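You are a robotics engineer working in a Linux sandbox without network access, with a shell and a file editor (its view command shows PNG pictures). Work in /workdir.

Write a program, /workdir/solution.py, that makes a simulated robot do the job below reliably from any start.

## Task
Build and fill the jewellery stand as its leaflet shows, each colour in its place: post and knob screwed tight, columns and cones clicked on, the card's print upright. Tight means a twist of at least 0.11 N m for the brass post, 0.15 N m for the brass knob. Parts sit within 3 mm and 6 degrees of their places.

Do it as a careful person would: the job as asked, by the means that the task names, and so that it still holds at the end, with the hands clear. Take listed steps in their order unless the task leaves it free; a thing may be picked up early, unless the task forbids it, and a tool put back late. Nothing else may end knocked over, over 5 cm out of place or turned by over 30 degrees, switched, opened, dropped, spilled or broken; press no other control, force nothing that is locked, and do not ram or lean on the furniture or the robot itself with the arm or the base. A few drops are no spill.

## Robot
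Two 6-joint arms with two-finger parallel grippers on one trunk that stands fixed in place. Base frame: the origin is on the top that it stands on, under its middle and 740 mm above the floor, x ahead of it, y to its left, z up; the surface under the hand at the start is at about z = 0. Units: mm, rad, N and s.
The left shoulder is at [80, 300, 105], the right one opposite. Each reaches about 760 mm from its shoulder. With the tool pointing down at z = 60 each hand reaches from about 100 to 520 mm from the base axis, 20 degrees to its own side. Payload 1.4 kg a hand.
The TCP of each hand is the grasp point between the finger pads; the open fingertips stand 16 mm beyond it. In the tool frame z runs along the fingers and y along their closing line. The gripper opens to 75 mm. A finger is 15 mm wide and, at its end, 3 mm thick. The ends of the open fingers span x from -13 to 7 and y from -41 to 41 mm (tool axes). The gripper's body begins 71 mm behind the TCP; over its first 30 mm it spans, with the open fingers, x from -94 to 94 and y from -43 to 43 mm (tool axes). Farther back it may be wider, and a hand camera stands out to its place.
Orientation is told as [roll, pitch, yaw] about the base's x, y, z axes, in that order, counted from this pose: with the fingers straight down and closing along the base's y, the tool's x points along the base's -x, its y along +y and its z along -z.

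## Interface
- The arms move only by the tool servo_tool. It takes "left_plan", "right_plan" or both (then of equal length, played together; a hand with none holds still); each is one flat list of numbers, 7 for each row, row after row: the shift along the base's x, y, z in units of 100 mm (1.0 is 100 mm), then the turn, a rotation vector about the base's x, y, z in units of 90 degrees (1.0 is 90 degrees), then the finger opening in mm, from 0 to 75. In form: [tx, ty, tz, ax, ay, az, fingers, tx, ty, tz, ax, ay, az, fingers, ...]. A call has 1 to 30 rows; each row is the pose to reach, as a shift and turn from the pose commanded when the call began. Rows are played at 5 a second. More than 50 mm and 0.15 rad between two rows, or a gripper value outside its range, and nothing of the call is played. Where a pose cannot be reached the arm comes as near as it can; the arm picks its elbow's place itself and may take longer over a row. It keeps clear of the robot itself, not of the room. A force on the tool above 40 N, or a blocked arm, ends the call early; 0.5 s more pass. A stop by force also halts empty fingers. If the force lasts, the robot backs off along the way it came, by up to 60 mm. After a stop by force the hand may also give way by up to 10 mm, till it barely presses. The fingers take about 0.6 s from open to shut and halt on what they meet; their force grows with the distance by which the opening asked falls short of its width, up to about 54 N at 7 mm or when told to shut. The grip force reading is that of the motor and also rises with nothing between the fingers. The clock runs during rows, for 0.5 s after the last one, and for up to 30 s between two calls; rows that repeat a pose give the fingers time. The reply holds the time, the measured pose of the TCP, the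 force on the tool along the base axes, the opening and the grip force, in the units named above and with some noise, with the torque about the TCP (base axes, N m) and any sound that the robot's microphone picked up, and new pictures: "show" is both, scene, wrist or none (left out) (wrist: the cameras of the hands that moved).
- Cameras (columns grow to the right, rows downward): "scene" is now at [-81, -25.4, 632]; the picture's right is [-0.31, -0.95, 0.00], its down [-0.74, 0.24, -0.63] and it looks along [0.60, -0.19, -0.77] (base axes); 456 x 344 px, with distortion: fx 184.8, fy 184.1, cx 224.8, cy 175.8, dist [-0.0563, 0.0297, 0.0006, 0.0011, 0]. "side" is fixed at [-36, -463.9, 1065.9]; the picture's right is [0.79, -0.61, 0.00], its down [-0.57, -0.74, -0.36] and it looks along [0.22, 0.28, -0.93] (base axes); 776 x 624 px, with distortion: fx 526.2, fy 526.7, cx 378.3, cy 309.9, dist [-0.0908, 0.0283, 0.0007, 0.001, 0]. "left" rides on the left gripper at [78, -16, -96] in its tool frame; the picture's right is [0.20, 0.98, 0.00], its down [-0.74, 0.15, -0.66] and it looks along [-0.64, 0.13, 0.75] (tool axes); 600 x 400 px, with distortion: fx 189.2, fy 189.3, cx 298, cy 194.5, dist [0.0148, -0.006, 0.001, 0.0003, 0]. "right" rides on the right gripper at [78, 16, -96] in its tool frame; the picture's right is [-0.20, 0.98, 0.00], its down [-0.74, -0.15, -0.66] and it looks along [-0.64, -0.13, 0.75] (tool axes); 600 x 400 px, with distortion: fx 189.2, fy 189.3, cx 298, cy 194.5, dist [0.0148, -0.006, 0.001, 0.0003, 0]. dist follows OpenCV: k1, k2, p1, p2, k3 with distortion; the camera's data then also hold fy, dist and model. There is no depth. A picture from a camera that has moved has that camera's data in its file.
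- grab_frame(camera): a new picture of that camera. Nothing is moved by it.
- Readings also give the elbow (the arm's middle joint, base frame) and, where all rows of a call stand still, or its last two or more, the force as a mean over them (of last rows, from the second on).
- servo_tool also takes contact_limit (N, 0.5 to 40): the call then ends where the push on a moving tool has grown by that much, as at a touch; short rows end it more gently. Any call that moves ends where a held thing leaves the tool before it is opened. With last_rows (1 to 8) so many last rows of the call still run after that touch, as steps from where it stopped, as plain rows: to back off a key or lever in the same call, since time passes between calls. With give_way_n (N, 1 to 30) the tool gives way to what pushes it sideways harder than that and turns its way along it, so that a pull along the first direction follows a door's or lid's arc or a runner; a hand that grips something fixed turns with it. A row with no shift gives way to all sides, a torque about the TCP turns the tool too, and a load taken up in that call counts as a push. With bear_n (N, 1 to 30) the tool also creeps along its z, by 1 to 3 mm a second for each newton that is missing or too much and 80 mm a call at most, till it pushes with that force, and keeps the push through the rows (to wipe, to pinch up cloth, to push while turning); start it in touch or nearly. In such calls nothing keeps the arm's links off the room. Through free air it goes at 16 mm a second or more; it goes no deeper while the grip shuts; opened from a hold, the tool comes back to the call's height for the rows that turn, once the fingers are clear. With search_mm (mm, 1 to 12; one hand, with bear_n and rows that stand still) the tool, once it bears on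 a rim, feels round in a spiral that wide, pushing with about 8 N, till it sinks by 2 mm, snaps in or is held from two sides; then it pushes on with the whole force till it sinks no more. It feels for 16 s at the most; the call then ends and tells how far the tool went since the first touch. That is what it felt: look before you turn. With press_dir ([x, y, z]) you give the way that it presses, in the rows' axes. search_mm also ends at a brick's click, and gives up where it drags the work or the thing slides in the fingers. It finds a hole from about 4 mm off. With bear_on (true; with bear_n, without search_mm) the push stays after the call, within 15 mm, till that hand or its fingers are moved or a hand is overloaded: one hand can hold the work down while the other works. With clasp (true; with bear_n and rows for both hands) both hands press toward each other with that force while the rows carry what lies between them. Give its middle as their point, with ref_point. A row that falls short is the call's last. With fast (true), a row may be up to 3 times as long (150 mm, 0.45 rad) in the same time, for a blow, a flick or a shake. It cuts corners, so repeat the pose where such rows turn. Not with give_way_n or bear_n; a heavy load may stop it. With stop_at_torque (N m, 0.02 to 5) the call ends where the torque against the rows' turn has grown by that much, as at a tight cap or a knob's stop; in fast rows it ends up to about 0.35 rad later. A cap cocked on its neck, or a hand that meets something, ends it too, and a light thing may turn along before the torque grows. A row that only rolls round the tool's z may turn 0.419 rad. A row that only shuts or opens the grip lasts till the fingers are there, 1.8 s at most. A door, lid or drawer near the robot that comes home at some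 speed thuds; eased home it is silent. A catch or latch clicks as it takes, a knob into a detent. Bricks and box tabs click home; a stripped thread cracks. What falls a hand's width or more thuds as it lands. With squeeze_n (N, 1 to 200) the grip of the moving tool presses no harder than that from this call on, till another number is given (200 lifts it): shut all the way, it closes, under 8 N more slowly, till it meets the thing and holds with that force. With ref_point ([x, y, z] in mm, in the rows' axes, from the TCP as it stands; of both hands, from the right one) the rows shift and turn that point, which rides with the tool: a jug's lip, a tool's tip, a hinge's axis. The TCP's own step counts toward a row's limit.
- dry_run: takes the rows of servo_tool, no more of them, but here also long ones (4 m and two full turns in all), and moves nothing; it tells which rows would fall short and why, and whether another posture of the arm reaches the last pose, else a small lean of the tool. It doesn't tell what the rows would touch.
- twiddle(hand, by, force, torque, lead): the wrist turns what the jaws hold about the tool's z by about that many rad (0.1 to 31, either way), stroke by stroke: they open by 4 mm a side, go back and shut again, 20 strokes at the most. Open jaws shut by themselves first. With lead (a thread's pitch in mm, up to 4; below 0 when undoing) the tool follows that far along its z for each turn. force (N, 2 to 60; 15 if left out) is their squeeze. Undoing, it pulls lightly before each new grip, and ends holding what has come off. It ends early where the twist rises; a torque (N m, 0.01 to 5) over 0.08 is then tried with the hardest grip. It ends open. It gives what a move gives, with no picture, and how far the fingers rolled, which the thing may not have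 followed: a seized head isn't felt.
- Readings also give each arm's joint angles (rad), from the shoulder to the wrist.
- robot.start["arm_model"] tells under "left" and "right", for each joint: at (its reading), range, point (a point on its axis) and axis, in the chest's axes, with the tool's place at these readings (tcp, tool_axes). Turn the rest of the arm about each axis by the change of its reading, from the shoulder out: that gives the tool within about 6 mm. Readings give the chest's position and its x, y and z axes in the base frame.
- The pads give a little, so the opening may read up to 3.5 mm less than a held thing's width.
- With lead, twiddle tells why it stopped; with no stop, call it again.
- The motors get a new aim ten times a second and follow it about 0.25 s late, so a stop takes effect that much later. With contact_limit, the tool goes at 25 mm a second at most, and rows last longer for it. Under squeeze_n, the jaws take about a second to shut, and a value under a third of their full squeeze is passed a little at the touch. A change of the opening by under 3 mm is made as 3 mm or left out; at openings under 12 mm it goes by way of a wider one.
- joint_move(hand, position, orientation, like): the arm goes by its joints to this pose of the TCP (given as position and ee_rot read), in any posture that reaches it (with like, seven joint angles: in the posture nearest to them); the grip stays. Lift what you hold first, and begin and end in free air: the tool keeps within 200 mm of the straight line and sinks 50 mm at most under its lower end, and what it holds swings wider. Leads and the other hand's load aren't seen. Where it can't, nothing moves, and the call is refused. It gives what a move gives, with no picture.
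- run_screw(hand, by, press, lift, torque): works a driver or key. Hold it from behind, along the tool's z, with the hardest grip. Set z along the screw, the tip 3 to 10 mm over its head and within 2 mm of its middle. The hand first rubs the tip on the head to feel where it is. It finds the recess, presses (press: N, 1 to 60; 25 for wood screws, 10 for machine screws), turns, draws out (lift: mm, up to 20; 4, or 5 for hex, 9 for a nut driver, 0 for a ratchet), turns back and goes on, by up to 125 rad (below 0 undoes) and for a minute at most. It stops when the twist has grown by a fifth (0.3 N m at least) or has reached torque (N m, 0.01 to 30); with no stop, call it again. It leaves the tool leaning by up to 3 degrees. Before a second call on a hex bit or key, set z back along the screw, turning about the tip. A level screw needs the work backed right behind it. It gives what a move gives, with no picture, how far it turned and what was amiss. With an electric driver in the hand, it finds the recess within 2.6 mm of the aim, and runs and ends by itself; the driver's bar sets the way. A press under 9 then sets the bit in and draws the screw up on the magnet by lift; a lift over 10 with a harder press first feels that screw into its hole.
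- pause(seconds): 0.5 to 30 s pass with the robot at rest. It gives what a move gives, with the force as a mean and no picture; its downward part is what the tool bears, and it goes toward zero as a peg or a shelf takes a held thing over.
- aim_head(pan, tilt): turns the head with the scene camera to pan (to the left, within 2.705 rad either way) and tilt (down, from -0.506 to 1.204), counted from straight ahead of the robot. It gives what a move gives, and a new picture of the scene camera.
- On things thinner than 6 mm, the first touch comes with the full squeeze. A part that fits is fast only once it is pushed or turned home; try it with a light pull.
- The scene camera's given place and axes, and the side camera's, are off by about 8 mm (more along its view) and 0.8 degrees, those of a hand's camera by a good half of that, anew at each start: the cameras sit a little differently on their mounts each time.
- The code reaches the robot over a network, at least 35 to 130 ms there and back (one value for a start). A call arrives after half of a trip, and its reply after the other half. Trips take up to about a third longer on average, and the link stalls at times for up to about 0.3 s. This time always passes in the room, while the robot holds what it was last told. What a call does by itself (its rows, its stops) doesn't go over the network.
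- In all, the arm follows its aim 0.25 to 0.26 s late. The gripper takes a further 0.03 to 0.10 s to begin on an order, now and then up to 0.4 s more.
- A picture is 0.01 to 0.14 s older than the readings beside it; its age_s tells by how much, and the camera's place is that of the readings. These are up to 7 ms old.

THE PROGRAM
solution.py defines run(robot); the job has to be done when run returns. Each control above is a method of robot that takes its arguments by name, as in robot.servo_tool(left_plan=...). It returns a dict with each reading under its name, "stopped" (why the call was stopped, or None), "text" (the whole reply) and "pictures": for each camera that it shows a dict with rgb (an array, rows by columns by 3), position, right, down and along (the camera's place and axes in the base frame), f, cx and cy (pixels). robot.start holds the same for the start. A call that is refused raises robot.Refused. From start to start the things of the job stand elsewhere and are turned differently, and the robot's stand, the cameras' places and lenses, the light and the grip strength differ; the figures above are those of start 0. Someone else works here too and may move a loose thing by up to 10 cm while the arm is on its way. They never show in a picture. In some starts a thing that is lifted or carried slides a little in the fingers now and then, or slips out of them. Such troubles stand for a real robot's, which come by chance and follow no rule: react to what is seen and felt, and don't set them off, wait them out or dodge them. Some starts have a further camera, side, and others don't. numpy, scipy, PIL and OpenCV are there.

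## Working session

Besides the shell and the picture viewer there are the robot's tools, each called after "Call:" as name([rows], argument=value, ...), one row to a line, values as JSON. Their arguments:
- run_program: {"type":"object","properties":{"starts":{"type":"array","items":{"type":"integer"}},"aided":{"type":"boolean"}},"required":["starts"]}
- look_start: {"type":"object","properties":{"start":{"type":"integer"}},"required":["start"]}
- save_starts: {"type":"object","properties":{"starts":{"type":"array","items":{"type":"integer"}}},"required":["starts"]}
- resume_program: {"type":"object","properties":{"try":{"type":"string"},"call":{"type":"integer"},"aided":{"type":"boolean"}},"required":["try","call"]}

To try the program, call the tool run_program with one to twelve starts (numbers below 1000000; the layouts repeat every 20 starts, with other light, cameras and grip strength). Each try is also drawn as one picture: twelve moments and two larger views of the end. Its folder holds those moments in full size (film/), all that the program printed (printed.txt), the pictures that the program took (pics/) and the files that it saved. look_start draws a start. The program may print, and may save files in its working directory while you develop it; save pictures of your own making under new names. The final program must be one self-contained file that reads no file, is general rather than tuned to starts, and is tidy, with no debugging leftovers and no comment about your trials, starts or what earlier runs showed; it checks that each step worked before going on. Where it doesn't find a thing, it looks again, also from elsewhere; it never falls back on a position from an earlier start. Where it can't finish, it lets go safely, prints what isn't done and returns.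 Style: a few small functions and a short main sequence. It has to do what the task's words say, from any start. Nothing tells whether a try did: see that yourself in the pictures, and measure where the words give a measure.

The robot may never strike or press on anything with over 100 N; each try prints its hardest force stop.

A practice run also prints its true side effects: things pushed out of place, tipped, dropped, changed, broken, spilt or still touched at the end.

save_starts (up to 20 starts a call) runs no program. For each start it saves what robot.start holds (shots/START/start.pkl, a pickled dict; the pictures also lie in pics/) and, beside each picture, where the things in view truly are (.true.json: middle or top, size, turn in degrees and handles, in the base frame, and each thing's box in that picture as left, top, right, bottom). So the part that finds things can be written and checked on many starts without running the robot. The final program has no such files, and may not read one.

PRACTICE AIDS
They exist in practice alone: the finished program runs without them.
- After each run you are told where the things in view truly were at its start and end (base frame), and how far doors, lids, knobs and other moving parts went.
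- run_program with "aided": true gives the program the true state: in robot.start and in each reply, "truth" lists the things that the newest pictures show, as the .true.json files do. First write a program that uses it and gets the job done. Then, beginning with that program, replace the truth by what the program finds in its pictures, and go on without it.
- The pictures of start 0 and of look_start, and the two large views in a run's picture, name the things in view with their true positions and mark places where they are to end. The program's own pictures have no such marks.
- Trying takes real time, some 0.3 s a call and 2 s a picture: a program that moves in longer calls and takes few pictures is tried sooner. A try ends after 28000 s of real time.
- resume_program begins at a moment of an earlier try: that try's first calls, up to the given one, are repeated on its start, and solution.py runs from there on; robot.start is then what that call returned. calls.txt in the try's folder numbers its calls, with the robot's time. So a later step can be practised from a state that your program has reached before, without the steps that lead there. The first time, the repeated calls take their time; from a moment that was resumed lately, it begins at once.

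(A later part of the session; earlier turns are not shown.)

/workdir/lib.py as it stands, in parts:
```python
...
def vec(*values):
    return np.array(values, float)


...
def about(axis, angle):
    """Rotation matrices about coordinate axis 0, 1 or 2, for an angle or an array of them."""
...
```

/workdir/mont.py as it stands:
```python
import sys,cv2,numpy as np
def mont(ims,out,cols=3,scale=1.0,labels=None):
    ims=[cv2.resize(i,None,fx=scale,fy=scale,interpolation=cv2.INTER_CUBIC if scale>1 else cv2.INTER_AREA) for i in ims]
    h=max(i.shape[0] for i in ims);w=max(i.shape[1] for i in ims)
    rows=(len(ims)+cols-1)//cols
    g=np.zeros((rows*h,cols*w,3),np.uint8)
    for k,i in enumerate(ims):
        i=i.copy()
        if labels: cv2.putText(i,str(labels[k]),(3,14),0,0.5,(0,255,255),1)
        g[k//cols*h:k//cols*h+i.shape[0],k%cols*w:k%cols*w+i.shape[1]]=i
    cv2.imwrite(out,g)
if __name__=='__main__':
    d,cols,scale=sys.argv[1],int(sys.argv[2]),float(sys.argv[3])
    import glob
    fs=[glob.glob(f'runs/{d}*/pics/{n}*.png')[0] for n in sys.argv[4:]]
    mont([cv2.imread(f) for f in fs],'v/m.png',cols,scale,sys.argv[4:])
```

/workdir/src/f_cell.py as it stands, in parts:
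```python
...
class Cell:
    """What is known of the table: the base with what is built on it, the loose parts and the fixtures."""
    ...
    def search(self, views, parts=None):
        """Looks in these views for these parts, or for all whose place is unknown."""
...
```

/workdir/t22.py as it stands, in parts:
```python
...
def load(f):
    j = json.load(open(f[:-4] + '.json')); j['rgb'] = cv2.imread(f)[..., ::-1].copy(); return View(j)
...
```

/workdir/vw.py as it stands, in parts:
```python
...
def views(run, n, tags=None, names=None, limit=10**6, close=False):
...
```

Call:
run_program(starts=[104,105,108,110,111,114,115,116,117,118,119,102])

```text
start 104: the program ran to its end; ended at 2182 s after 1393 calls; force stops 0; side effects: none; picture: runs/026_start104/film.png
truly, at the start (base frame, mm): marble base middle [330.0, -241.0, 19.0], turned -80.0 degrees; red bangle middle [486.0, 3.0, 8.0], turned -159.0 degrees; yellow bangle middle [179.0, -26.0, 8.0], turned 177.0 degrees; green bangle middle [350.0, 104.0, 8.0], turned -176.0 degrees; blue bangle middle [252.0, 96.0, 8.0], turned 179.0 degrees; white bangle middle [459.0, 130.0, 8.0], turned 163.0 degrees; purple bangle middle [356.0, -15.0, 8.0], turned 174.0 degrees; gold ring middle [388.0, 233.0, 5.0], turned 164.0 degrees; pink ring middle [328.0, 220.0, 5.0], turned -176.0 degrees; teal ring middle [169.0, 173.0, 5.0], turned -145.0 degrees; trinket dish middle [315.0, -521.0, 8.0], turned 159.0 degrees; price card middle [281.0, -639.0, 31.0], turned -110.0 degrees; bangle column middle [450.0, -445.0, 41.0], turned -90.0 degrees; bangle column middle [431.0, -581.0, 41.0], turned -67.0 degrees; ring cone middle [134.0, -326.0, 22.0], turned -74.0 degrees; ring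 cone middle [282.0, -435.0, 22.0], turned -91.0 degrees
truly, at the end (base frame, mm): marble base middle [330.0, -241.0, 19.0], turned -80.0 degrees; red bangle middle [348.0, -138.0, 26.0], turned 159.0 degrees; yellow bangle middle [348.0, -137.0, 42.0], turned 178.0 degrees; green bangle middle [348.0, -135.0, 58.0], turned 124.0 degrees; blue bangle middle [382.0, -334.0, 26.0], turned 73.0 degrees; white bangle middle [382.0, -335.0, 42.0], turned 11.0 degrees; purple bangle middle [380.0, -332.0, 58.0], turned 99.0 degrees; gold ring middle [264.0, -141.0, 35.0], turned 89.0 degrees; pink ring middle [271.0, -197.0, 35.0], turned 80.0 degrees; teal ring middle [283.0, -251.0, 35.0], turned 78.0 degrees; trinket dish middle [370.0, -235.0, 116.0], turned -139.0 degrees; price card middle [293.0, -345.0, 41.0], turned -80.0 degrees; bangle column middle [348.0, -137.0, 59.0], turned 0.0 degrees; bangle column middle [382.0, -334.0, 59.0], turned 68.0 degrees; ring cone middle [281.0, -250.0, 40.0], turned -177.0 degrees; ring cone middle [262.0, -141.0, 40.0], turned 28.0 degrees

start 105: the program did not end by itself; ended at 67 s after 27 calls; force stops 0; side effects: none; picture: runs/026_start105/film.png
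truly, at the start (base frame, mm): marble base middle [311.0, -228.0, 19.0], turned -74.0 degrees; red bangle middle [464.0, 9.0, 8.0], turned -178.0 degrees; yellow bangle middle [106.0, -114.0, 8.0], turned 160.0 degrees; green bangle middle [347.0, 111.0, 8.0], turned 175.0 degrees; blue bangle middle [221.0, 7.0, 8.0], turned -145.0 degrees; white bangle middle [466.0, 122.0, 8.0], turned 174.0 degrees; purple bangle middle [346.0, 6.0, 8.0], turned -165.0 degrees; gold ring middle [283.0, 198.0, 5.0], turned 154.0 degrees; pink ring middle [244.0, 138.0, 5.0], turned -151.0 degrees; teal ring middle [179.0, 117.0, 5.0], turned 175.0 degrees; trinket dish middle [355.0, -535.0, 8.0], turned 141.0 degrees; price card middle [262.0, -669.0, 31.0], turned -96.0 degrees; bangle column middle [477.0, -446.0, 41.0], turned -114.0 degrees; bangle column middle [513.0, -529.0, 41.0], turned -69.0 degrees; ring cone middle [191.0, -436.0, 22.0], turned -60.0 degrees; ring cone middle [274.0, -440.0, 22.0], turned -87.0 degrees
truly, at the end (base frame, mm): marble base middle [311.0, -228.0, 19.0], turned -74.0 degrees; red bangle middle [464.0, 9.0, 8.0], turned -178.0 degrees; yellow bangle middle [106.0, -114.0, 8.0], turned 160.0 degrees; green bangle middle [347.0, 111.0, 8.0], turned 175.0 degrees; blue bangle middle [221.0, 7.0, 8.0], turned -145.0 degrees; white bangle middle [466.0, 122.0, 8.0], turned 174.0 degrees; purple bangle middle [346.0, 6.0, 8.0], turned -165.0 degrees; gold ring middle [283.0, 198.0, 5.0], turned 154.0 degrees; pink ring middle [244.0, 138.0, 5.0], turned -151.0 degrees; teal ring middle [179.0, 117.0, 5.0], turned 175.0 degrees; trinket dish middle [355.0, -535.0, 8.0], turned 141.0 degrees; price card middle [262.0, -669.0, 31.0],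 turned -96.0 degrees; bangle column middle [477.0, -446.0, 41.0], turned -114.0 degrees; bangle column middle [513.0, -529.0, 41.0], turned -69.0 degrees; ring cone middle [191.0, -436.0, 22.0], turned -60.0 degrees; ring cone middle [274.0, -440.0, 22.0], turned -87.0 degrees

start 108: the program ran to its end; ended at 1796 s after 995 calls; force stops 0; side effects: none; picture: runs/026_start108/film.png
truly, at the start (base frame, mm): marble base middle [301.0, -236.0, 19.0], turned -85.0 degrees; red bangle middle [460.0, -107.0, 8.0], turned -178.0 degrees; yellow bangle middle [175.0, 10.0, 8.0], turned 171.0 degrees; green bangle middle [351.0, 122.0, 8.0], turned -168.0 degrees; blue bangle middle [231.0, 104.0, 8.0], turned 177.0 degrees; white bangle middle [512.0, 29.0, 8.0], turned 174.0 degrees; purple bangle middle [312.0, 6.0, 8.0], turned 173.0 degrees; gold ring middle [432.0, 131.0, 5.0], turned -141.0 degrees; pink ring middle [344.0, 237.0, 5.0], turned -161.0 degrees; teal ring middle [227.0, 220.0, 5.0], turned -167.0 degrees; trinket dish middle [364.0, -531.0, 8.0], turned 173.0 degrees; price card middle [298.0, -638.0, 31.0], turned -105.0 degrees; bangle column middle [451.0, -464.0, 41.0], turned -79.0 degrees; bangle column middle [458.0, -576.0, 41.0], turned -81.0 degrees; ring cone middle [279.0, -486.0, 22.0], turned -118.0 degrees; ring cone middle [226.0, -472.0, 22.0], turned -101.0 degrees
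truly, at the end (base frame, mm): marble base middle [301.0, -236.0, 19.0], turned -85.0 degrees; red bangle middle [328.0, -132.0, 26.0], turned -118.0 degrees; yellow bangle middle [327.0, -133.0, 42.0], turned 156.0 degrees; green bangle middle [327.0, -133.0, 58.0], turned 117.0 degrees; blue bangle middle [343.0, -334.0, 26.0], turned 72.0 degrees; white bangle middle [345.0, -331.0, 42.0], turned 24.0 degrees; purple bangle middle [345.0, -332.0, 58.0], turned 83.0 degrees; gold ring middle [242.0, -131.0, 35.0], turned 159.0 degrees; pink ring middle [247.0, -185.0, 35.0], turned 139.0 degrees; teal ring middle [252.0, -240.0, 35.0], turned 134.0 degrees; trinket dish middle [341.0, -232.0, 116.0], turned -145.0 degrees; price card middle [255.0, -336.0, 41.0], turned -85.0 degrees; bangle column middle [344.0, -332.0, 59.0], turned -94.0 degrees; bangle column middle [328.0, -133.0, 59.0], turned 9.0 degrees; ring cone middle [251.0, -240.0, 40.0], turned 13.0 degrees; ring cone middle [247.0, -185.0, 40.0], turned 5.0 degrees

start 110: the program ran to its end; ended at 1922 s after 1333 calls; force stops 0; side effects: none; picture: runs/026_start110/film.png
truly, at the start (base frame, mm): marble base middle [296.0, -236.0, 19.0], turned -86.0 degrees; red bangle middle [450.0, -35.0, 8.0], turned -176.0 degrees; yellow bangle middle [129.0, -128.0, 8.0], turned -171.0 degrees; green bangle middle [339.0, 106.0, 8.0], turned -171.0 degrees; blue bangle middle [180.0, 87.0, 8.0], turned 157.0 degrees; white bangle middle [505.0, 83.0, 8.0], turned 178.0 degrees; purple bangle middle [287.0, -26.0, 8.0], turned -173.0 degrees; gold ring middle [388.0, 232.0, 5.0], turned 176.0 degrees; pink ring middle [422.0, 92.0, 5.0], turned 157.0 degrees; teal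 ring middle [182.0, 193.0, 5.0], turned -169.0 degrees; trinket dish middle [215.0, -522.0, 8.0], turned -175.0 degrees; price card middle [208.0, -640.0, 31.0], turned -80.0 degrees; bangle column middle [439.0, -426.0, 41.0], turned -88.0 degrees; bangle column middle [491.0, -517.0, 41.0], turned -80.0 degrees; ring cone middle [116.0, -368.0, 22.0], turned -126.0 degrees; ring cone middle [291.0, -456.0, 22.0], turned -81.0 degrees
truly, at the end (base frame, mm): marble base middle [296.0, -236.0, 19.0], turned -86.0 degrees; red bangle middle [324.0, -136.0, 26.0], turned -101.0 degrees; yellow bangle middle [324.0, -134.0, 42.0], turned -156.0 degrees; green bangle middle [325.0, -134.0, 58.0], turned 128.0 degrees; blue bangle middle [337.0, -333.0, 26.0], turned 52.0 degrees; white bangle middle [339.0, -335.0, 42.0], turned 29.0 degrees; purple bangle middle [338.0, -332.0, 58.0], turned 97.0 degrees; gold ring middle [240.0, -129.0, 35.0], turned 96.0 degrees; pink ring middle [243.0, -184.0, 35.0], turned 67.0 degrees; teal ring middle [248.0, -239.0, 35.0], turned 146.0 degrees; trinket dish middle [335.0, -234.0, 116.0], turned -100.0 degrees; price card middle [248.0, -334.0, 41.0], turned -86.0 degrees; bangle column middle [324.0, -134.0, 59.0], turned 2.0 degrees; bangle column middle [337.0, -334.0, 59.0], turned 24.0 degrees; ring cone middle [246.0, -240.0, 40.0], turned -142.0 degrees; ring cone middle [242.0, -185.0, 40.0], turned 36.0 degrees

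start 111: the program ran to its end; ended at 1846 s after 1052 calls; force stops 0; side effects: none; picture: runs/026_start111/film.png
truly, at the start (base frame, mm): marble base middle [333.0, -231.0, 19.0], turned -92.0 degrees; red bangle middle [450.0, -4.0, 8.0], turned 176.0 degrees; yellow bangle middle [143.0, 7.0, 8.0], turned -173.0 degrees; green bangle middle [346.0, 111.0, 8.0], turned 168.0 degrees; blue bangle middle [206.0, 122.0, 8.0], turned -178.0 degrees; white bangle middle [454.0, 138.0, 8.0], turned 169.0 degrees; purple bangle middle [342.0, -19.0, 8.0], turned 168.0 degrees; gold ring middle [421.0, 209.0, 5.0], turned 161.0 degrees; pink ring middle [349.0, 191.0, 5.0], turned 158.0 degrees; teal ring middle [184.0, 225.0, 5.0], turned -150.0 degrees; trinket dish middle [328.0, -524.0, 8.0], turned -163.0 degrees; bangle column middle [446.0, -440.0, 41.0], turned -84.0 degrees; bangle column middle [458.0, -543.0, 41.0], turned -109.0 degrees; ring cone middle [169.0, -301.0, 22.0], turned -76.0 degrees; ring cone middle [322.0, -419.0, 22.0], turned -87.0 degrees; ring cone middle [366.0, -432.0, 22.0], turned -94.0 degrees
truly, at the end (base frame, mm): marble base middle [334.0, -231.0, 19.0], turned -92.0 degrees; red bangle middle [371.0, -131.0, 26.0], turned -168.0 degrees; yellow bangle middle [369.0, -133.0, 42.0], turned 158.0 degrees; green bangle middle [372.0, -131.0, 58.0], turned 93.0 degrees; blue bangle middle [367.0, -330.0, 26.0], turned 62.0 degrees; white bangle middle [365.0, -332.0, 42.0], turned -11.0 degrees; purple bangle middle [366.0, -331.0, 58.0], turned 79.0 degrees; gold ring middle [288.0, -120.0, 35.0], turned 88.0 degrees; pink ring middle [284.0, -174.0, 35.0], turned 53.0 degrees; teal ring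 middle [285.0, -230.0, 35.0], turned 133.0 degrees; trinket dish middle [373.0, -233.0, 116.0], turned -118.0 degrees; price card middle [276.0, -325.0, 41.0], turned -92.0 degrees; bangle column middle [372.0, -132.0, 59.0], turned -24.0 degrees; bangle column middle [365.0, -332.0, 59.0], turned -123.0 degrees; ring cone middle [287.0, -119.0, 40.0], turned 29.0 degrees; ring cone middle [285.0, -174.0, 40.0], turned 16.0 degrees

start 114: the program ran to its end; ended at 2186 s after 1239 calls; force stops 0; side effects: none; picture: runs/026_start114/film.png
truly, at the start (base frame, mm): marble base middle [302.0, -236.0, 19.0], turned -88.0 degrees; red bangle middle [464.0, -4.0, 8.0], turned 179.0 degrees; yellow bangle middle [191.0, -17.0, 8.0], turned -159.0 degrees; green bangle middle [352.0, 95.0, 8.0], turned -170.0 degrees; blue bangle middle [132.0, 103.0, 8.0], turned 163.0 degrees; white bangle middle [467.0, 138.0, 8.0], turned 156.0 degrees; purple bangle middle [341.0, -23.0, 8.0], turned 167.0 degrees; gold ring middle [206.0, 130.0, 5.0], turned -160.0 degrees; pink ring middle [326.0, 192.0, 5.0], turned 158.0 degrees; teal ring middle [255.0, 194.0, 5.0], turned 165.0 degrees; trinket dish middle [376.0, -543.0, 8.0], turned 173.0 degrees; price card middle [211.0, -629.0, 31.0], turned -110.0 degrees; bangle column middle [448.0, -422.0, 41.0], turned -66.0 degrees; bangle column middle [476.0, -561.0, 41.0], turned -80.0 degrees; ring cone middle [135.0, -336.0, 22.0], turned -105.0 degrees; ring cone middle [199.0, -425.0, 22.0], turned -99.0 degrees
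truly, at the end (base frame, mm): marble base middle [302.0, -236.0, 19.0], turned -88.0 degrees; red bangle middle [333.0, -136.0, 26.0], turned -152.0 degrees; yellow bangle middle [332.0, -133.0, 42.0], turned -174.0 degrees; green bangle middle [334.0, -134.0, 58.0], turned 130.0 degrees; blue bangle middle [339.0, -334.0, 26.0], turned 59.0 degrees; white bangle middle [339.0, -334.0, 42.0], turned -8.0 degrees; purple bangle middle [340.0, -333.0, 58.0], turned 77.0 degrees; gold ring middle [249.0, -128.0, 35.0], turned 141.0 degrees; pink ring middle [252.0, -181.0, 35.0], turned 55.0 degrees; teal ring middle [253.0, -238.0, 35.0], turned 122.0 degrees; trinket dish middle [341.0, -235.0, 116.0], turned -91.0 degrees; price card middle [250.0, -332.0, 41.0], turned -88.0 degrees; bangle column middle [334.0, -135.0, 59.0], turned 9.0 degrees; bangle column middle [340.0, -335.0, 59.0], turned 19.0 degrees; ring cone middle [251.0, -182.0, 40.0], turned -30.0 degrees; ring cone middle [249.0, -127.0, 40.0], turned 21.0 degrees

start 115: the program ran to its end; ended at 1960 s after 1117 calls; force stops 0; side effects: none; picture: runs/026_start115/film.png
truly, at the start (base frame, mm): marble base middle [292.0, -240.0, 19.0], turned -81.0 degrees; red bangle middle [444.0, -18.0, 8.0], turned 175.0 degrees; yellow bangle middle [174.0, -16.0, 8.0], turned 173.0 degrees; green bangle middle [351.0, 112.0, 8.0], turned 175.0 degrees; blue bangle middle [118.0, 91.0, 8.0], turned -157.0 degrees; white bangle middle [539.0, 95.0, 8.0], turned 173.0 degrees; purple bangle middle [291.0, -3.0, 8.0], turned 169.0 degrees; gold ring middle [304.0, 195.0, 5.0], turned 172.0 degrees; pink ring middle [498.0, 170.0, 5.0], turned 146.0 degrees; teal ring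 middle [253.0, 238.0, 5.0], turned 160.0 degrees; trinket dish middle [316.0, -514.0, 8.0], turned -174.0 degrees; price card middle [229.0, -635.0, 31.0], turned -92.0 degrees; bangle column middle [430.0, -447.0, 41.0], turned -88.0 degrees; bangle column middle [420.0, -585.0, 41.0], turned -113.0 degrees; ring cone middle [139.0, -343.0, 22.0], turned -101.0 degrees; ring cone middle [306.0, -440.0, 22.0], turned -64.0 degrees
truly, at the end (base frame, mm): marble base middle [292.0, -240.0, 19.0], turned -82.0 degrees; red bangle middle [311.0, -138.0, 26.0], turned -125.0 degrees; yellow bangle middle [311.0, -136.0, 42.0], turned 173.0 degrees; green bangle middle [312.0, -135.0, 58.0], turned 115.0 degrees; blue bangle middle [340.0, -332.0, 26.0], turned 98.0 degrees; white bangle middle [341.0, -334.0, 42.0], turned 25.0 degrees; purple bangle middle [342.0, -333.0, 58.0], turned 94.0 degrees; gold ring middle [228.0, -139.0, 35.0], turned 112.0 degrees; pink ring middle [235.0, -194.0, 35.0], turned 87.0 degrees; teal ring middle [244.0, -247.0, 35.0], turned 99.0 degrees; trinket dish middle [331.0, -234.0, 116.0], turned -114.0 degrees; price card middle [252.0, -342.0, 41.0], turned -82.0 degrees; bangle column middle [312.0, -136.0, 59.0], turned 1.0 degrees; bangle column middle [341.0, -333.0, 59.0], turned 22.0 degrees; ring cone middle [234.0, -193.0, 40.0], turned -130.0 degrees; ring cone middle [243.0, -247.0, 40.0], turned 55.0 degrees

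start 116: the program ran to its end; ended at 1945 s after 1100 calls; force stops 0; side effects: none; picture: runs/026_start116/film.png
truly, at the start (base frame, mm): marble base middle [309.0, -233.0, 19.0], turned -78.0 degrees; red bangle middle [447.0, 0.0, 8.0], turned 152.0 degrees; yellow bangle middle [205.0, -14.0, 8.0], turned 177.0 degrees; green bangle middle [336.0, 127.0, 8.0], turned 180.0 degrees; blue bangle middle [229.0, 107.0, 8.0], turned -159.0 degrees; white bangle middle [565.0, 19.0, 8.0], turned 177.0 degrees; purple bangle middle [345.0, -4.0, 8.0], turned 171.0 degrees; gold ring middle [414.0, 133.0, 5.0], turned 164.0 degrees; pink ring middle [427.0, 192.0, 5.0], turned 178.0 degrees; teal ring middle [233.0, 189.0, 5.0], turned -178.0 degrees; trinket dish middle [288.0, -515.0, 8.0], turned 149.0 degrees; price card middle [326.0, -661.0, 31.0], turned -95.0 degrees; bangle column middle [467.0, -407.0, 41.0], turned -91.0 degrees; bangle column middle [422.0, -536.0, 41.0], turned -112.0 degrees; ring cone middle [145.0, -334.0, 22.0], turned -69.0 degrees; ring cone middle [293.0, -433.0, 22.0], turned -106.0 degrees
truly, at the end (base frame, mm): marble base middle [309.0, -233.0, 19.0], turned -78.0 degrees; red bangle middle [324.0, -129.0, 26.0], turned 166.0 degrees; yellow bangle middle [324.0, -129.0, 42.0], turned 176.0 degrees; green bangle middle [322.0, -128.0, 58.0], turned 120.0 degrees; blue bangle middle [363.0, -322.0, 26.0], turned 67.0 degrees; white bangle middle [364.0, -325.0, 42.0], turned 27.0 degrees; purple bangle middle [363.0, -323.0, 58.0], turned 96.0 degrees; gold ring middle [237.0, -138.0, 35.0], turned 104.0 degrees; pink ring middle [250.0, -190.0, 35.0], turned 118.0 degrees; teal ring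 middle [262.0, -245.0, 35.0], turned 48.0 degrees; trinket dish middle [349.0, -225.0, 116.0], turned -151.0 degrees; price card middle [275.0, -337.0, 41.0], turned -78.0 degrees; bangle column middle [364.0, -324.0, 59.0], turned -121.0 degrees; bangle column middle [323.0, -128.0, 59.0], turned -22.0 degrees; ring cone middle [260.0, -244.0, 40.0], turned -98.0 degrees; ring cone middle [249.0, -190.0, 40.0], turned -32.0 degrees

start 117: the simulator could not run this start; take another

start 118: the program ran to its end; ended at 1949 s after 1119 calls; force stops 0; side effects: none; picture: runs/026_start118/film.png
truly, at the start (base frame, mm): marble base middle [324.0, -242.0, 19.0], turned -81.0 degrees; red bangle middle [453.0, -12.0, 8.0], turned 177.0 degrees; yellow bangle middle [135.0, 0.0, 8.0], turned 151.0 degrees; green bangle middle [336.0, 126.0, 8.0], turned -176.0 degrees; blue bangle middle [158.0, 127.0, 8.0], turned -172.0 degrees; white bangle middle [504.0, 111.0, 8.0], turned -147.0 degrees; purple bangle middle [256.0, 16.0, 8.0], turned 163.0 degrees; gold ring middle [353.0, 234.0, 5.0], turned 171.0 degrees; pink ring middle [406.0, 153.0, 5.0], turned -165.0 degrees; teal ring middle [188.0, 226.0, 5.0], turned -167.0 degrees; trinket dish middle [248.0, -549.0, 8.0], turned -178.0 degrees; price card middle [400.0, -656.0, 31.0], turned -81.0 degrees; bangle column middle [491.0, -465.0, 41.0], turned -94.0 degrees; bangle column middle [456.0, -537.0, 41.0], turned -83.0 degrees; ring cone middle [178.0, -329.0, 22.0], turned -86.0 degrees; ring cone middle [216.0, -440.0, 22.0], turned -110.0 degrees
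truly, at the end (base frame, mm): marble base middle [324.0, -242.0, 19.0], turned -81.0 degrees; red bangle middle [344.0, -138.0, 26.0], turned -124.0 degrees; yellow bangle middle [342.0, -138.0, 42.0], turned 137.0 degrees; green bangle middle [343.0, -137.0, 58.0], turned 125.0 degrees; blue bangle middle [373.0, -334.0, 26.0], turned 84.0 degrees; white bangle middle [373.0, -336.0, 42.0], turned 48.0 degrees; purple bangle middle [371.0, -334.0, 58.0], turned 72.0 degrees; gold ring middle [257.0, -141.0, 35.0], turned 94.0 degrees; pink ring middle [266.0, -196.0, 35.0], turned 91.0 degrees; teal ring middle [276.0, -250.0, 35.0], turned 118.0 degrees; trinket dish middle [364.0, -237.0, 116.0], turned -118.0 degrees; price card middle [284.0, -345.0, 41.0], turned -82.0 degrees; bangle column middle [374.0, -336.0, 59.0], turned 26.0 degrees; bangle column middle [343.0, -138.0, 59.0], turned 51.0 degrees; ring cone middle [258.0, -141.0, 40.0], turned 33.0 degrees; ring cone middle [266.0, -195.0, 40.0], turned 40.0 degrees

start 119: the program ran to its end; ended at 2098 s after 1148 calls; force stops 0; side effects: none; picture: runs/026_start119/film.png
truly, at the start (base frame, mm): marble base middle [286.0, -233.0, 19.0], turned -108.0 degrees; red bangle middle [449.0, 5.0, 8.0], turned -177.0 degrees; yellow bangle middle [207.0, 8.0, 8.0], turned -162.0 degrees; green bangle middle [355.0, 92.0, 8.0], turned 168.0 degrees; blue bangle middle [200.0, 117.0, 8.0], turned 173.0 degrees; white bangle middle [499.0, 98.0, 8.0], turned 178.0 degrees; purple bangle middle [341.0, -6.0, 8.0], turned -172.0 degrees; gold ring middle [429.0, 158.0, 5.0], turned 170.0 degrees; pink ring middle [369.0, 233.0, 5.0], turned -176.0 degrees; teal ring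 middle [220.0, 199.0, 5.0], turned 148.0 degrees; trinket dish middle [384.0, -519.0, 8.0], turned 177.0 degrees; price card middle [300.0, -659.0, 31.0], turned -82.0 degrees; bangle column middle [457.0, -410.0, 41.0], turned -95.0 degrees; bangle column middle [484.0, -530.0, 41.0], turned -72.0 degrees; ring cone middle [277.0, -481.0, 22.0], turned -96.0 degrees; ring cone middle [326.0, -435.0, 22.0], turned -95.0 degrees
truly, at the end (base frame, mm): marble base middle [286.0, -233.0, 19.0], turned -108.0 degrees; red bangle middle [352.0, -147.0, 26.0], turned 63.0 degrees; yellow bangle middle [349.0, -148.0, 42.0], turned 153.0 degrees; green bangle middle [349.0, -148.0, 58.0], turned 78.0 degrees; blue bangle middle [288.0, -338.0, 26.0], turned 41.0 degrees; white bangle middle [289.0, -339.0, 42.0], turned 13.0 degrees; purple bangle middle [288.0, -338.0, 58.0], turned 83.0 degrees; gold ring middle [273.0, -112.0, 35.0], turned 47.0 degrees; pink ring middle [257.0, -164.0, 35.0], turned 79.0 degrees; teal ring middle [241.0, -218.0, 35.0], turned 58.0 degrees; trinket dish middle [324.0, -246.0, 116.0], turned -153.0 degrees; price card middle [205.0, -306.0, 41.0], turned 72.0 degrees; bangle column middle [350.0, -149.0, 59.0], turned -50.0 degrees; bangle column middle [289.0, -339.0, 59.0], turned 18.0 degrees; ring cone middle [239.0, -218.0, 40.0], turned 9.0 degrees; ring cone middle [256.0, -165.0, 40.0], turned -5.0 degrees

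start 102: the program ran to its end; ended at 1974 s after 1121 calls; force stops 0; side effects: none; picture: runs/026_start102/film.png
truly, at the start (base frame, mm): marble base middle [328.0, -236.0, 19.0], turned -73.0 degrees; red bangle middle [496.0, 6.0, 8.0], turned 174.0 degrees; yellow bangle middle [207.0, 5.0, 8.0], turned -163.0 degrees; green bangle middle [359.0, 114.0, 8.0], turned -180.0 degrees; blue bangle middle [212.0, 112.0, 8.0], turned 175.0 degrees; white bangle middle [463.0, 116.0, 8.0], turned -159.0 degrees; purple bangle middle [318.0, 5.0, 8.0], turned -166.0 degrees; gold ring middle [297.0, 196.0, 5.0], turned -169.0 degrees; pink ring middle [390.0, 234.0, 5.0], turned -171.0 degrees; teal ring middle [210.0, 230.0, 5.0], turned 180.0 degrees; trinket dish middle [349.0, -510.0, 8.0], turned -162.0 degrees; price card middle [182.0, -661.0, 31.0], turned -53.0 degrees; bangle column middle [438.0, -447.0, 41.0], turned -86.0 degrees; bangle column middle [446.0, -546.0, 41.0], turned -116.0 degrees; ring cone middle [218.0, -448.0, 22.0], turned -101.0 degrees; ring cone middle [305.0, -435.0, 22.0], turned -90.0 degrees
truly, at the end (base frame, mm): marble base middle [328.0, -236.0, 19.0], turned -73.0 degrees; red bangle middle [332.0, -131.0, 26.0], turned 100.0 degrees; yellow bangle middle [333.0, -132.0, 42.0], turned -148.0 degrees; green bangle middle [330.0, -131.0, 58.0], turned 135.0 degrees; blue bangle middle [390.0, -321.0, 26.0], turned 85.0 degrees; white bangle middle [391.0, -322.0, 42.0], turned 66.0 degrees; purple bangle middle [390.0, -322.0, 58.0], turned 119.0 degrees; gold ring middle [249.0, -146.0, 35.0], turned 128.0 degrees; pink ring middle [265.0, -198.0, 35.0], turned 83.0 degrees; teal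 ring middle [280.0, -252.0, 35.0], turned -60.0 degrees; trinket dish middle [366.0, -225.0, 116.0], turned -117.0 degrees; price card middle [303.0, -343.0, 41.0], turned -74.0 degrees; bangle column middle [333.0, -131.0, 59.0], turned -11.0 degrees; bangle column middle [391.0, -322.0, 59.0], turned -116.0 degrees; ring cone middle [248.0, -146.0, 40.0], turned 34.0 degrees; ring cone middle [264.0, -198.0, 40.0], turned 60.0 degrees
```

```bash
cd /workdir; ls runs/026_start105 runs/026_start117; tail -5 runs/026_start105/printed.txt; tail -3 runs/026_start105/calls.txt | cut -c1-200; tail -4 runs/026_start105/dbg.txt | cut -c1-200; free -m; dmesg 2>/dev/null | tail -5; grep "TROUBLE\|FAILED\|CRASH\|DROPPED\|SLID\|END" runs/026_start*/dbg.txt | cut -c1-200
```

```text
runs/026_start105:
calls.txt
dbg.txt
film
film.png
moves.pkl
pics
printed.txt
solution.py
views.pkl

runs/026_start117:
dbg.txt
moves.pkl
pics
printed.txt
solution.py
views.pkl
25 34.1 s dry_run
26 37.3 s servo_tool
27 67.4 s dry_run
  found knob [ 219.7 -554.1   -0.3] [(43, 1.0, 0, 0), (32, 0.99, 0, 5), (32, 0.99, 0, 4), (27, 0.91, 0, 0), (26, 0.93, 0, 6), (18, 0.75, 0, 737)]
  found gold ring [289.  203.7   0.1] [(23, 0.88, 0, 0), (16, 0.99, 0, 12), (15, 0.9, 0, 8)]
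  found pink ring [245.8 127.9   1.3] [(18, 1.0, 0, 0), (18, 1.0, 0, 0), (18, 1.0, 0, 6), (13, 0.68, 0, 14), (11, 0.72, 0, 8)]
  found teal ring [183.5 119.5   0. ] [(27, 0.85, 0, 0), (18, 0.9, 0, 6), (11, 0.7, 0, 6)]
               total        used        free      shared  buff/cache   available
Mem:            3987         534        3380          13         359        3452
Swap:              0           0           0
runs/026_start102/dbg.txt:TROUBLE Trouble('the green bangle is not on its place') t1315
runs/026_start102/dbg.txt:END 0 t1974 cpu 140
runs/026_start104/dbg.txt:TROUBLE Trouble('the red bangle is not where it was') t815
runs/026_start104/dbg.txt:TROUBLE Trouble('the red bangle is not on its place') t959
runs/026_start104/dbg.txt:TROUBLE Trouble('the red bangle is not on its place') t1036
runs/026_start104/dbg.txt:TROUBLE Trouble('the yellow bangle is not on its place') t1240
runs/026_start104/dbg.txt:END 0 t2182 cpu 144
runs/026_start108/dbg.txt:TROUBLE Trouble('the blue bangle is not on its place') t964
runs/026_start108/dbg.txt:END 0 t1796 cpu 129
runs/026_start110/dbg.txt:  held [53] [93] [-0.1 -0.5  0.2  0.4 21.   0.3] SLID [68] [-1.7 -0.6  2.  -6.7 -3.5  1.7] w 68.2
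runs/026_start110/dbg.txt:END 0 t1922 cpu 120
runs/026_start111/dbg.txt:TROUBLE Trouble('the yellow bangle is not on its place') t1021
runs/026_start111/dbg.txt:TROUBLE Trouble('the teal ring is not where it was') t1716
runs/026_start111/dbg.txt:END 0 t1846 cpu 134
runs/026_start114/dbg.txt:TROUBLE Trouble('the fingers have not got the dish') t421
runs/026_start114/dbg.txt:  held [64] [129] [ 0.5 -0.1  1.4  6.9 15.6 -2.9] SLID [152] [ 8.3 -0.4 20.6  7.7 -9.3 -2.8] w 48.3
runs/026_start114/dbg.txt:TROUBLE Trouble('the red bangle is not on its place') t1009
runs/026_start114/dbg.txt:END 0 t2186 cpu 124
runs/026_start115/dbg.txt:TROUBLE Trouble('the red bangle is not on its place') t907
runs/026_start115/dbg.txt:END 0 t1960 cpu 124
runs/026_start116/dbg.txt:END 0 t1945 cpu 117
runs/026_start118/dbg.txt:TROUBLE Trouble('the purple bangle is not on its place') t1308
runs/026_start118/dbg.txt:TROUBLE Trouble('the purple bangle is not on its place') t1380
runs/026_start118/dbg.txt:  held [25] [49] [ 0.4 -0.2  0.6  0.2  5.   0.2] SLID [34] [-1.5 -0.3  3.2 -0.6 75.7  0.7] w 22.4
runs/026_start118/dbg.txt:END 0 t1949 cpu 139
runs/026_start119/dbg.txt:TROUBLE Trouble('the red bangle is not on its place') t941
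runs/026_start119/dbg.txt:TROUBLE Trouble('the blue bangle is not on its place') t1021
runs/026_start119/dbg.txt:TROUBLE Trouble('stopped in row 14 (right hand): the held thing left the tool; the commanded pose is now the measured one') t1460
runs/026_start119/dbg.txt:DROPPED cone [ 269.3 -117.2   71.2]
runs/026_start119/dbg.txt:END 0 t2098 cpu 199
```

```bash
cd /workdir; tail -2 runs/026_start117/dbg.txt | cut -c1-150; cat runs/026_start117/printed.txt; paste <(grep "^put\|^tighten" runs/024_start22/dbg.txt) <(grep "^put\|^tighten" runs/026_start102/dbg.txt) | head -30; sed -n 100,112p runs/024_start22/calls.txt; sed -n 100,112p runs/026_start102/calls.txt; for r in 024_start22 026_start102; do awk '{print $4}' runs/$r/calls.txt | sort | uniq -c; done
```

```text
  found white bangle [503.2 130.8   0.8] [(36, 0.79, 0, 0), (25, 0.74, 0, 10), (24, 0.77, 0, 10)]
  found knob [ 102.1 -462.4   -0.5] [(46, 0.99, 0, 0), (41, 0.99, 0, 5), (38, 0.99, 0, 3), (15, 0.91, 0, 331), (3, 0.63, 0, 445)]
put post t102	put post t141
tighten post 0 34 t130	tighten post 0 34 t162
put dish t327	put dish t380
put knob t360	put knob t423
tighten knob 0 34 t378	tighten knob 0 34 t441
put column t654	put column t747
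put column t698	put column t796
put red bangle t836	put red bangle t918
put blue bangle t929	put blue bangle t983
put yellow bangle t984	put yellow bangle t1045
put white bangle t1099	put white bangle t1160
put green bangle t1201	put green bangle t1276
put purple bangle t1252	put purple bangle t1346
put cone t1293	put cone t1395
put cone t1332	put cone t1436
put cone t1374	put cone t1483
put gold ring t1454	put gold ring t1573
put pink ring t1537	put pink ring t1670
put teal ring t1616	put teal ring t1761
put card t1654	put card t1805
100 213.0 s servo_tool
101 214.0 s servo_tool
102 215.6 s servo_tool
103 222.1 s servo_tool
104 225.2 s servo_tool
105 232.3 s servo_tool
106 233.3 s servo_tool
107 234.9 s servo_tool
108 241.3 s servo_tool
109 244.3 s servo_tool
110 250.9 s servo_tool
111 251.9 s servo_tool
112 253.5 s servo_tool
100 262.1 s servo_tool
101 265.4 s servo_tool
102 273.8 s servo_tool
103 275.3 s servo_tool
104 277.0 s servo_tool
105 283.5 s servo_tool
106 286.7 s servo_tool
107 294.3 s servo_tool
108 295.7 s servo_tool
109 297.5 s servo_tool
110 303.9 s servo_tool
111 305.3 s servo_tool
112 306.4 s servo_tool
    122 dry_run
     10 grab_frame
     27 joint_move
    893 servo_tool
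      1 aim_head
    115 dry_run
      9 grab_frame
     18 joint_move
    978 servo_tool
```

```bash
cd /workdir; cat > t24.py <<'EOF'
import resource, time, pickle
from vw import *
def rss(): return resource.getrusage(resource.RUSAGE_SELF).ru_maxrss // 1024
print('imports', rss())
V = views('026', 102, ['search'], limit=10)
class R: start = pickle.load(open('shots/2/start.pkl', 'rb'))
cell = Cell(R); cell.gauge.base = (vec(328, -236, 0), about(2, np.radians(-73)))
class A:
    reply = {'time': 0}
    def camera_at(self, v): return v.pose
for v in V: v.arm = A()
lib.keep = lambda *a, **k: None; lib.say = lambda *a: None
print('views', rss()); t = time.process_time()
cell.search(V)
print('search', rss(), '%.1f s' % (time.process_time() - t), sum(p.found for p in cell.loose), [len(v.maps) for v in V])
EOF
python3 t24.py
```

```text
imports 78
views 132
search 388 29.0 s 17 [24, 21, 21, 23, 24, 24, 22, 21, 23, 24]
```

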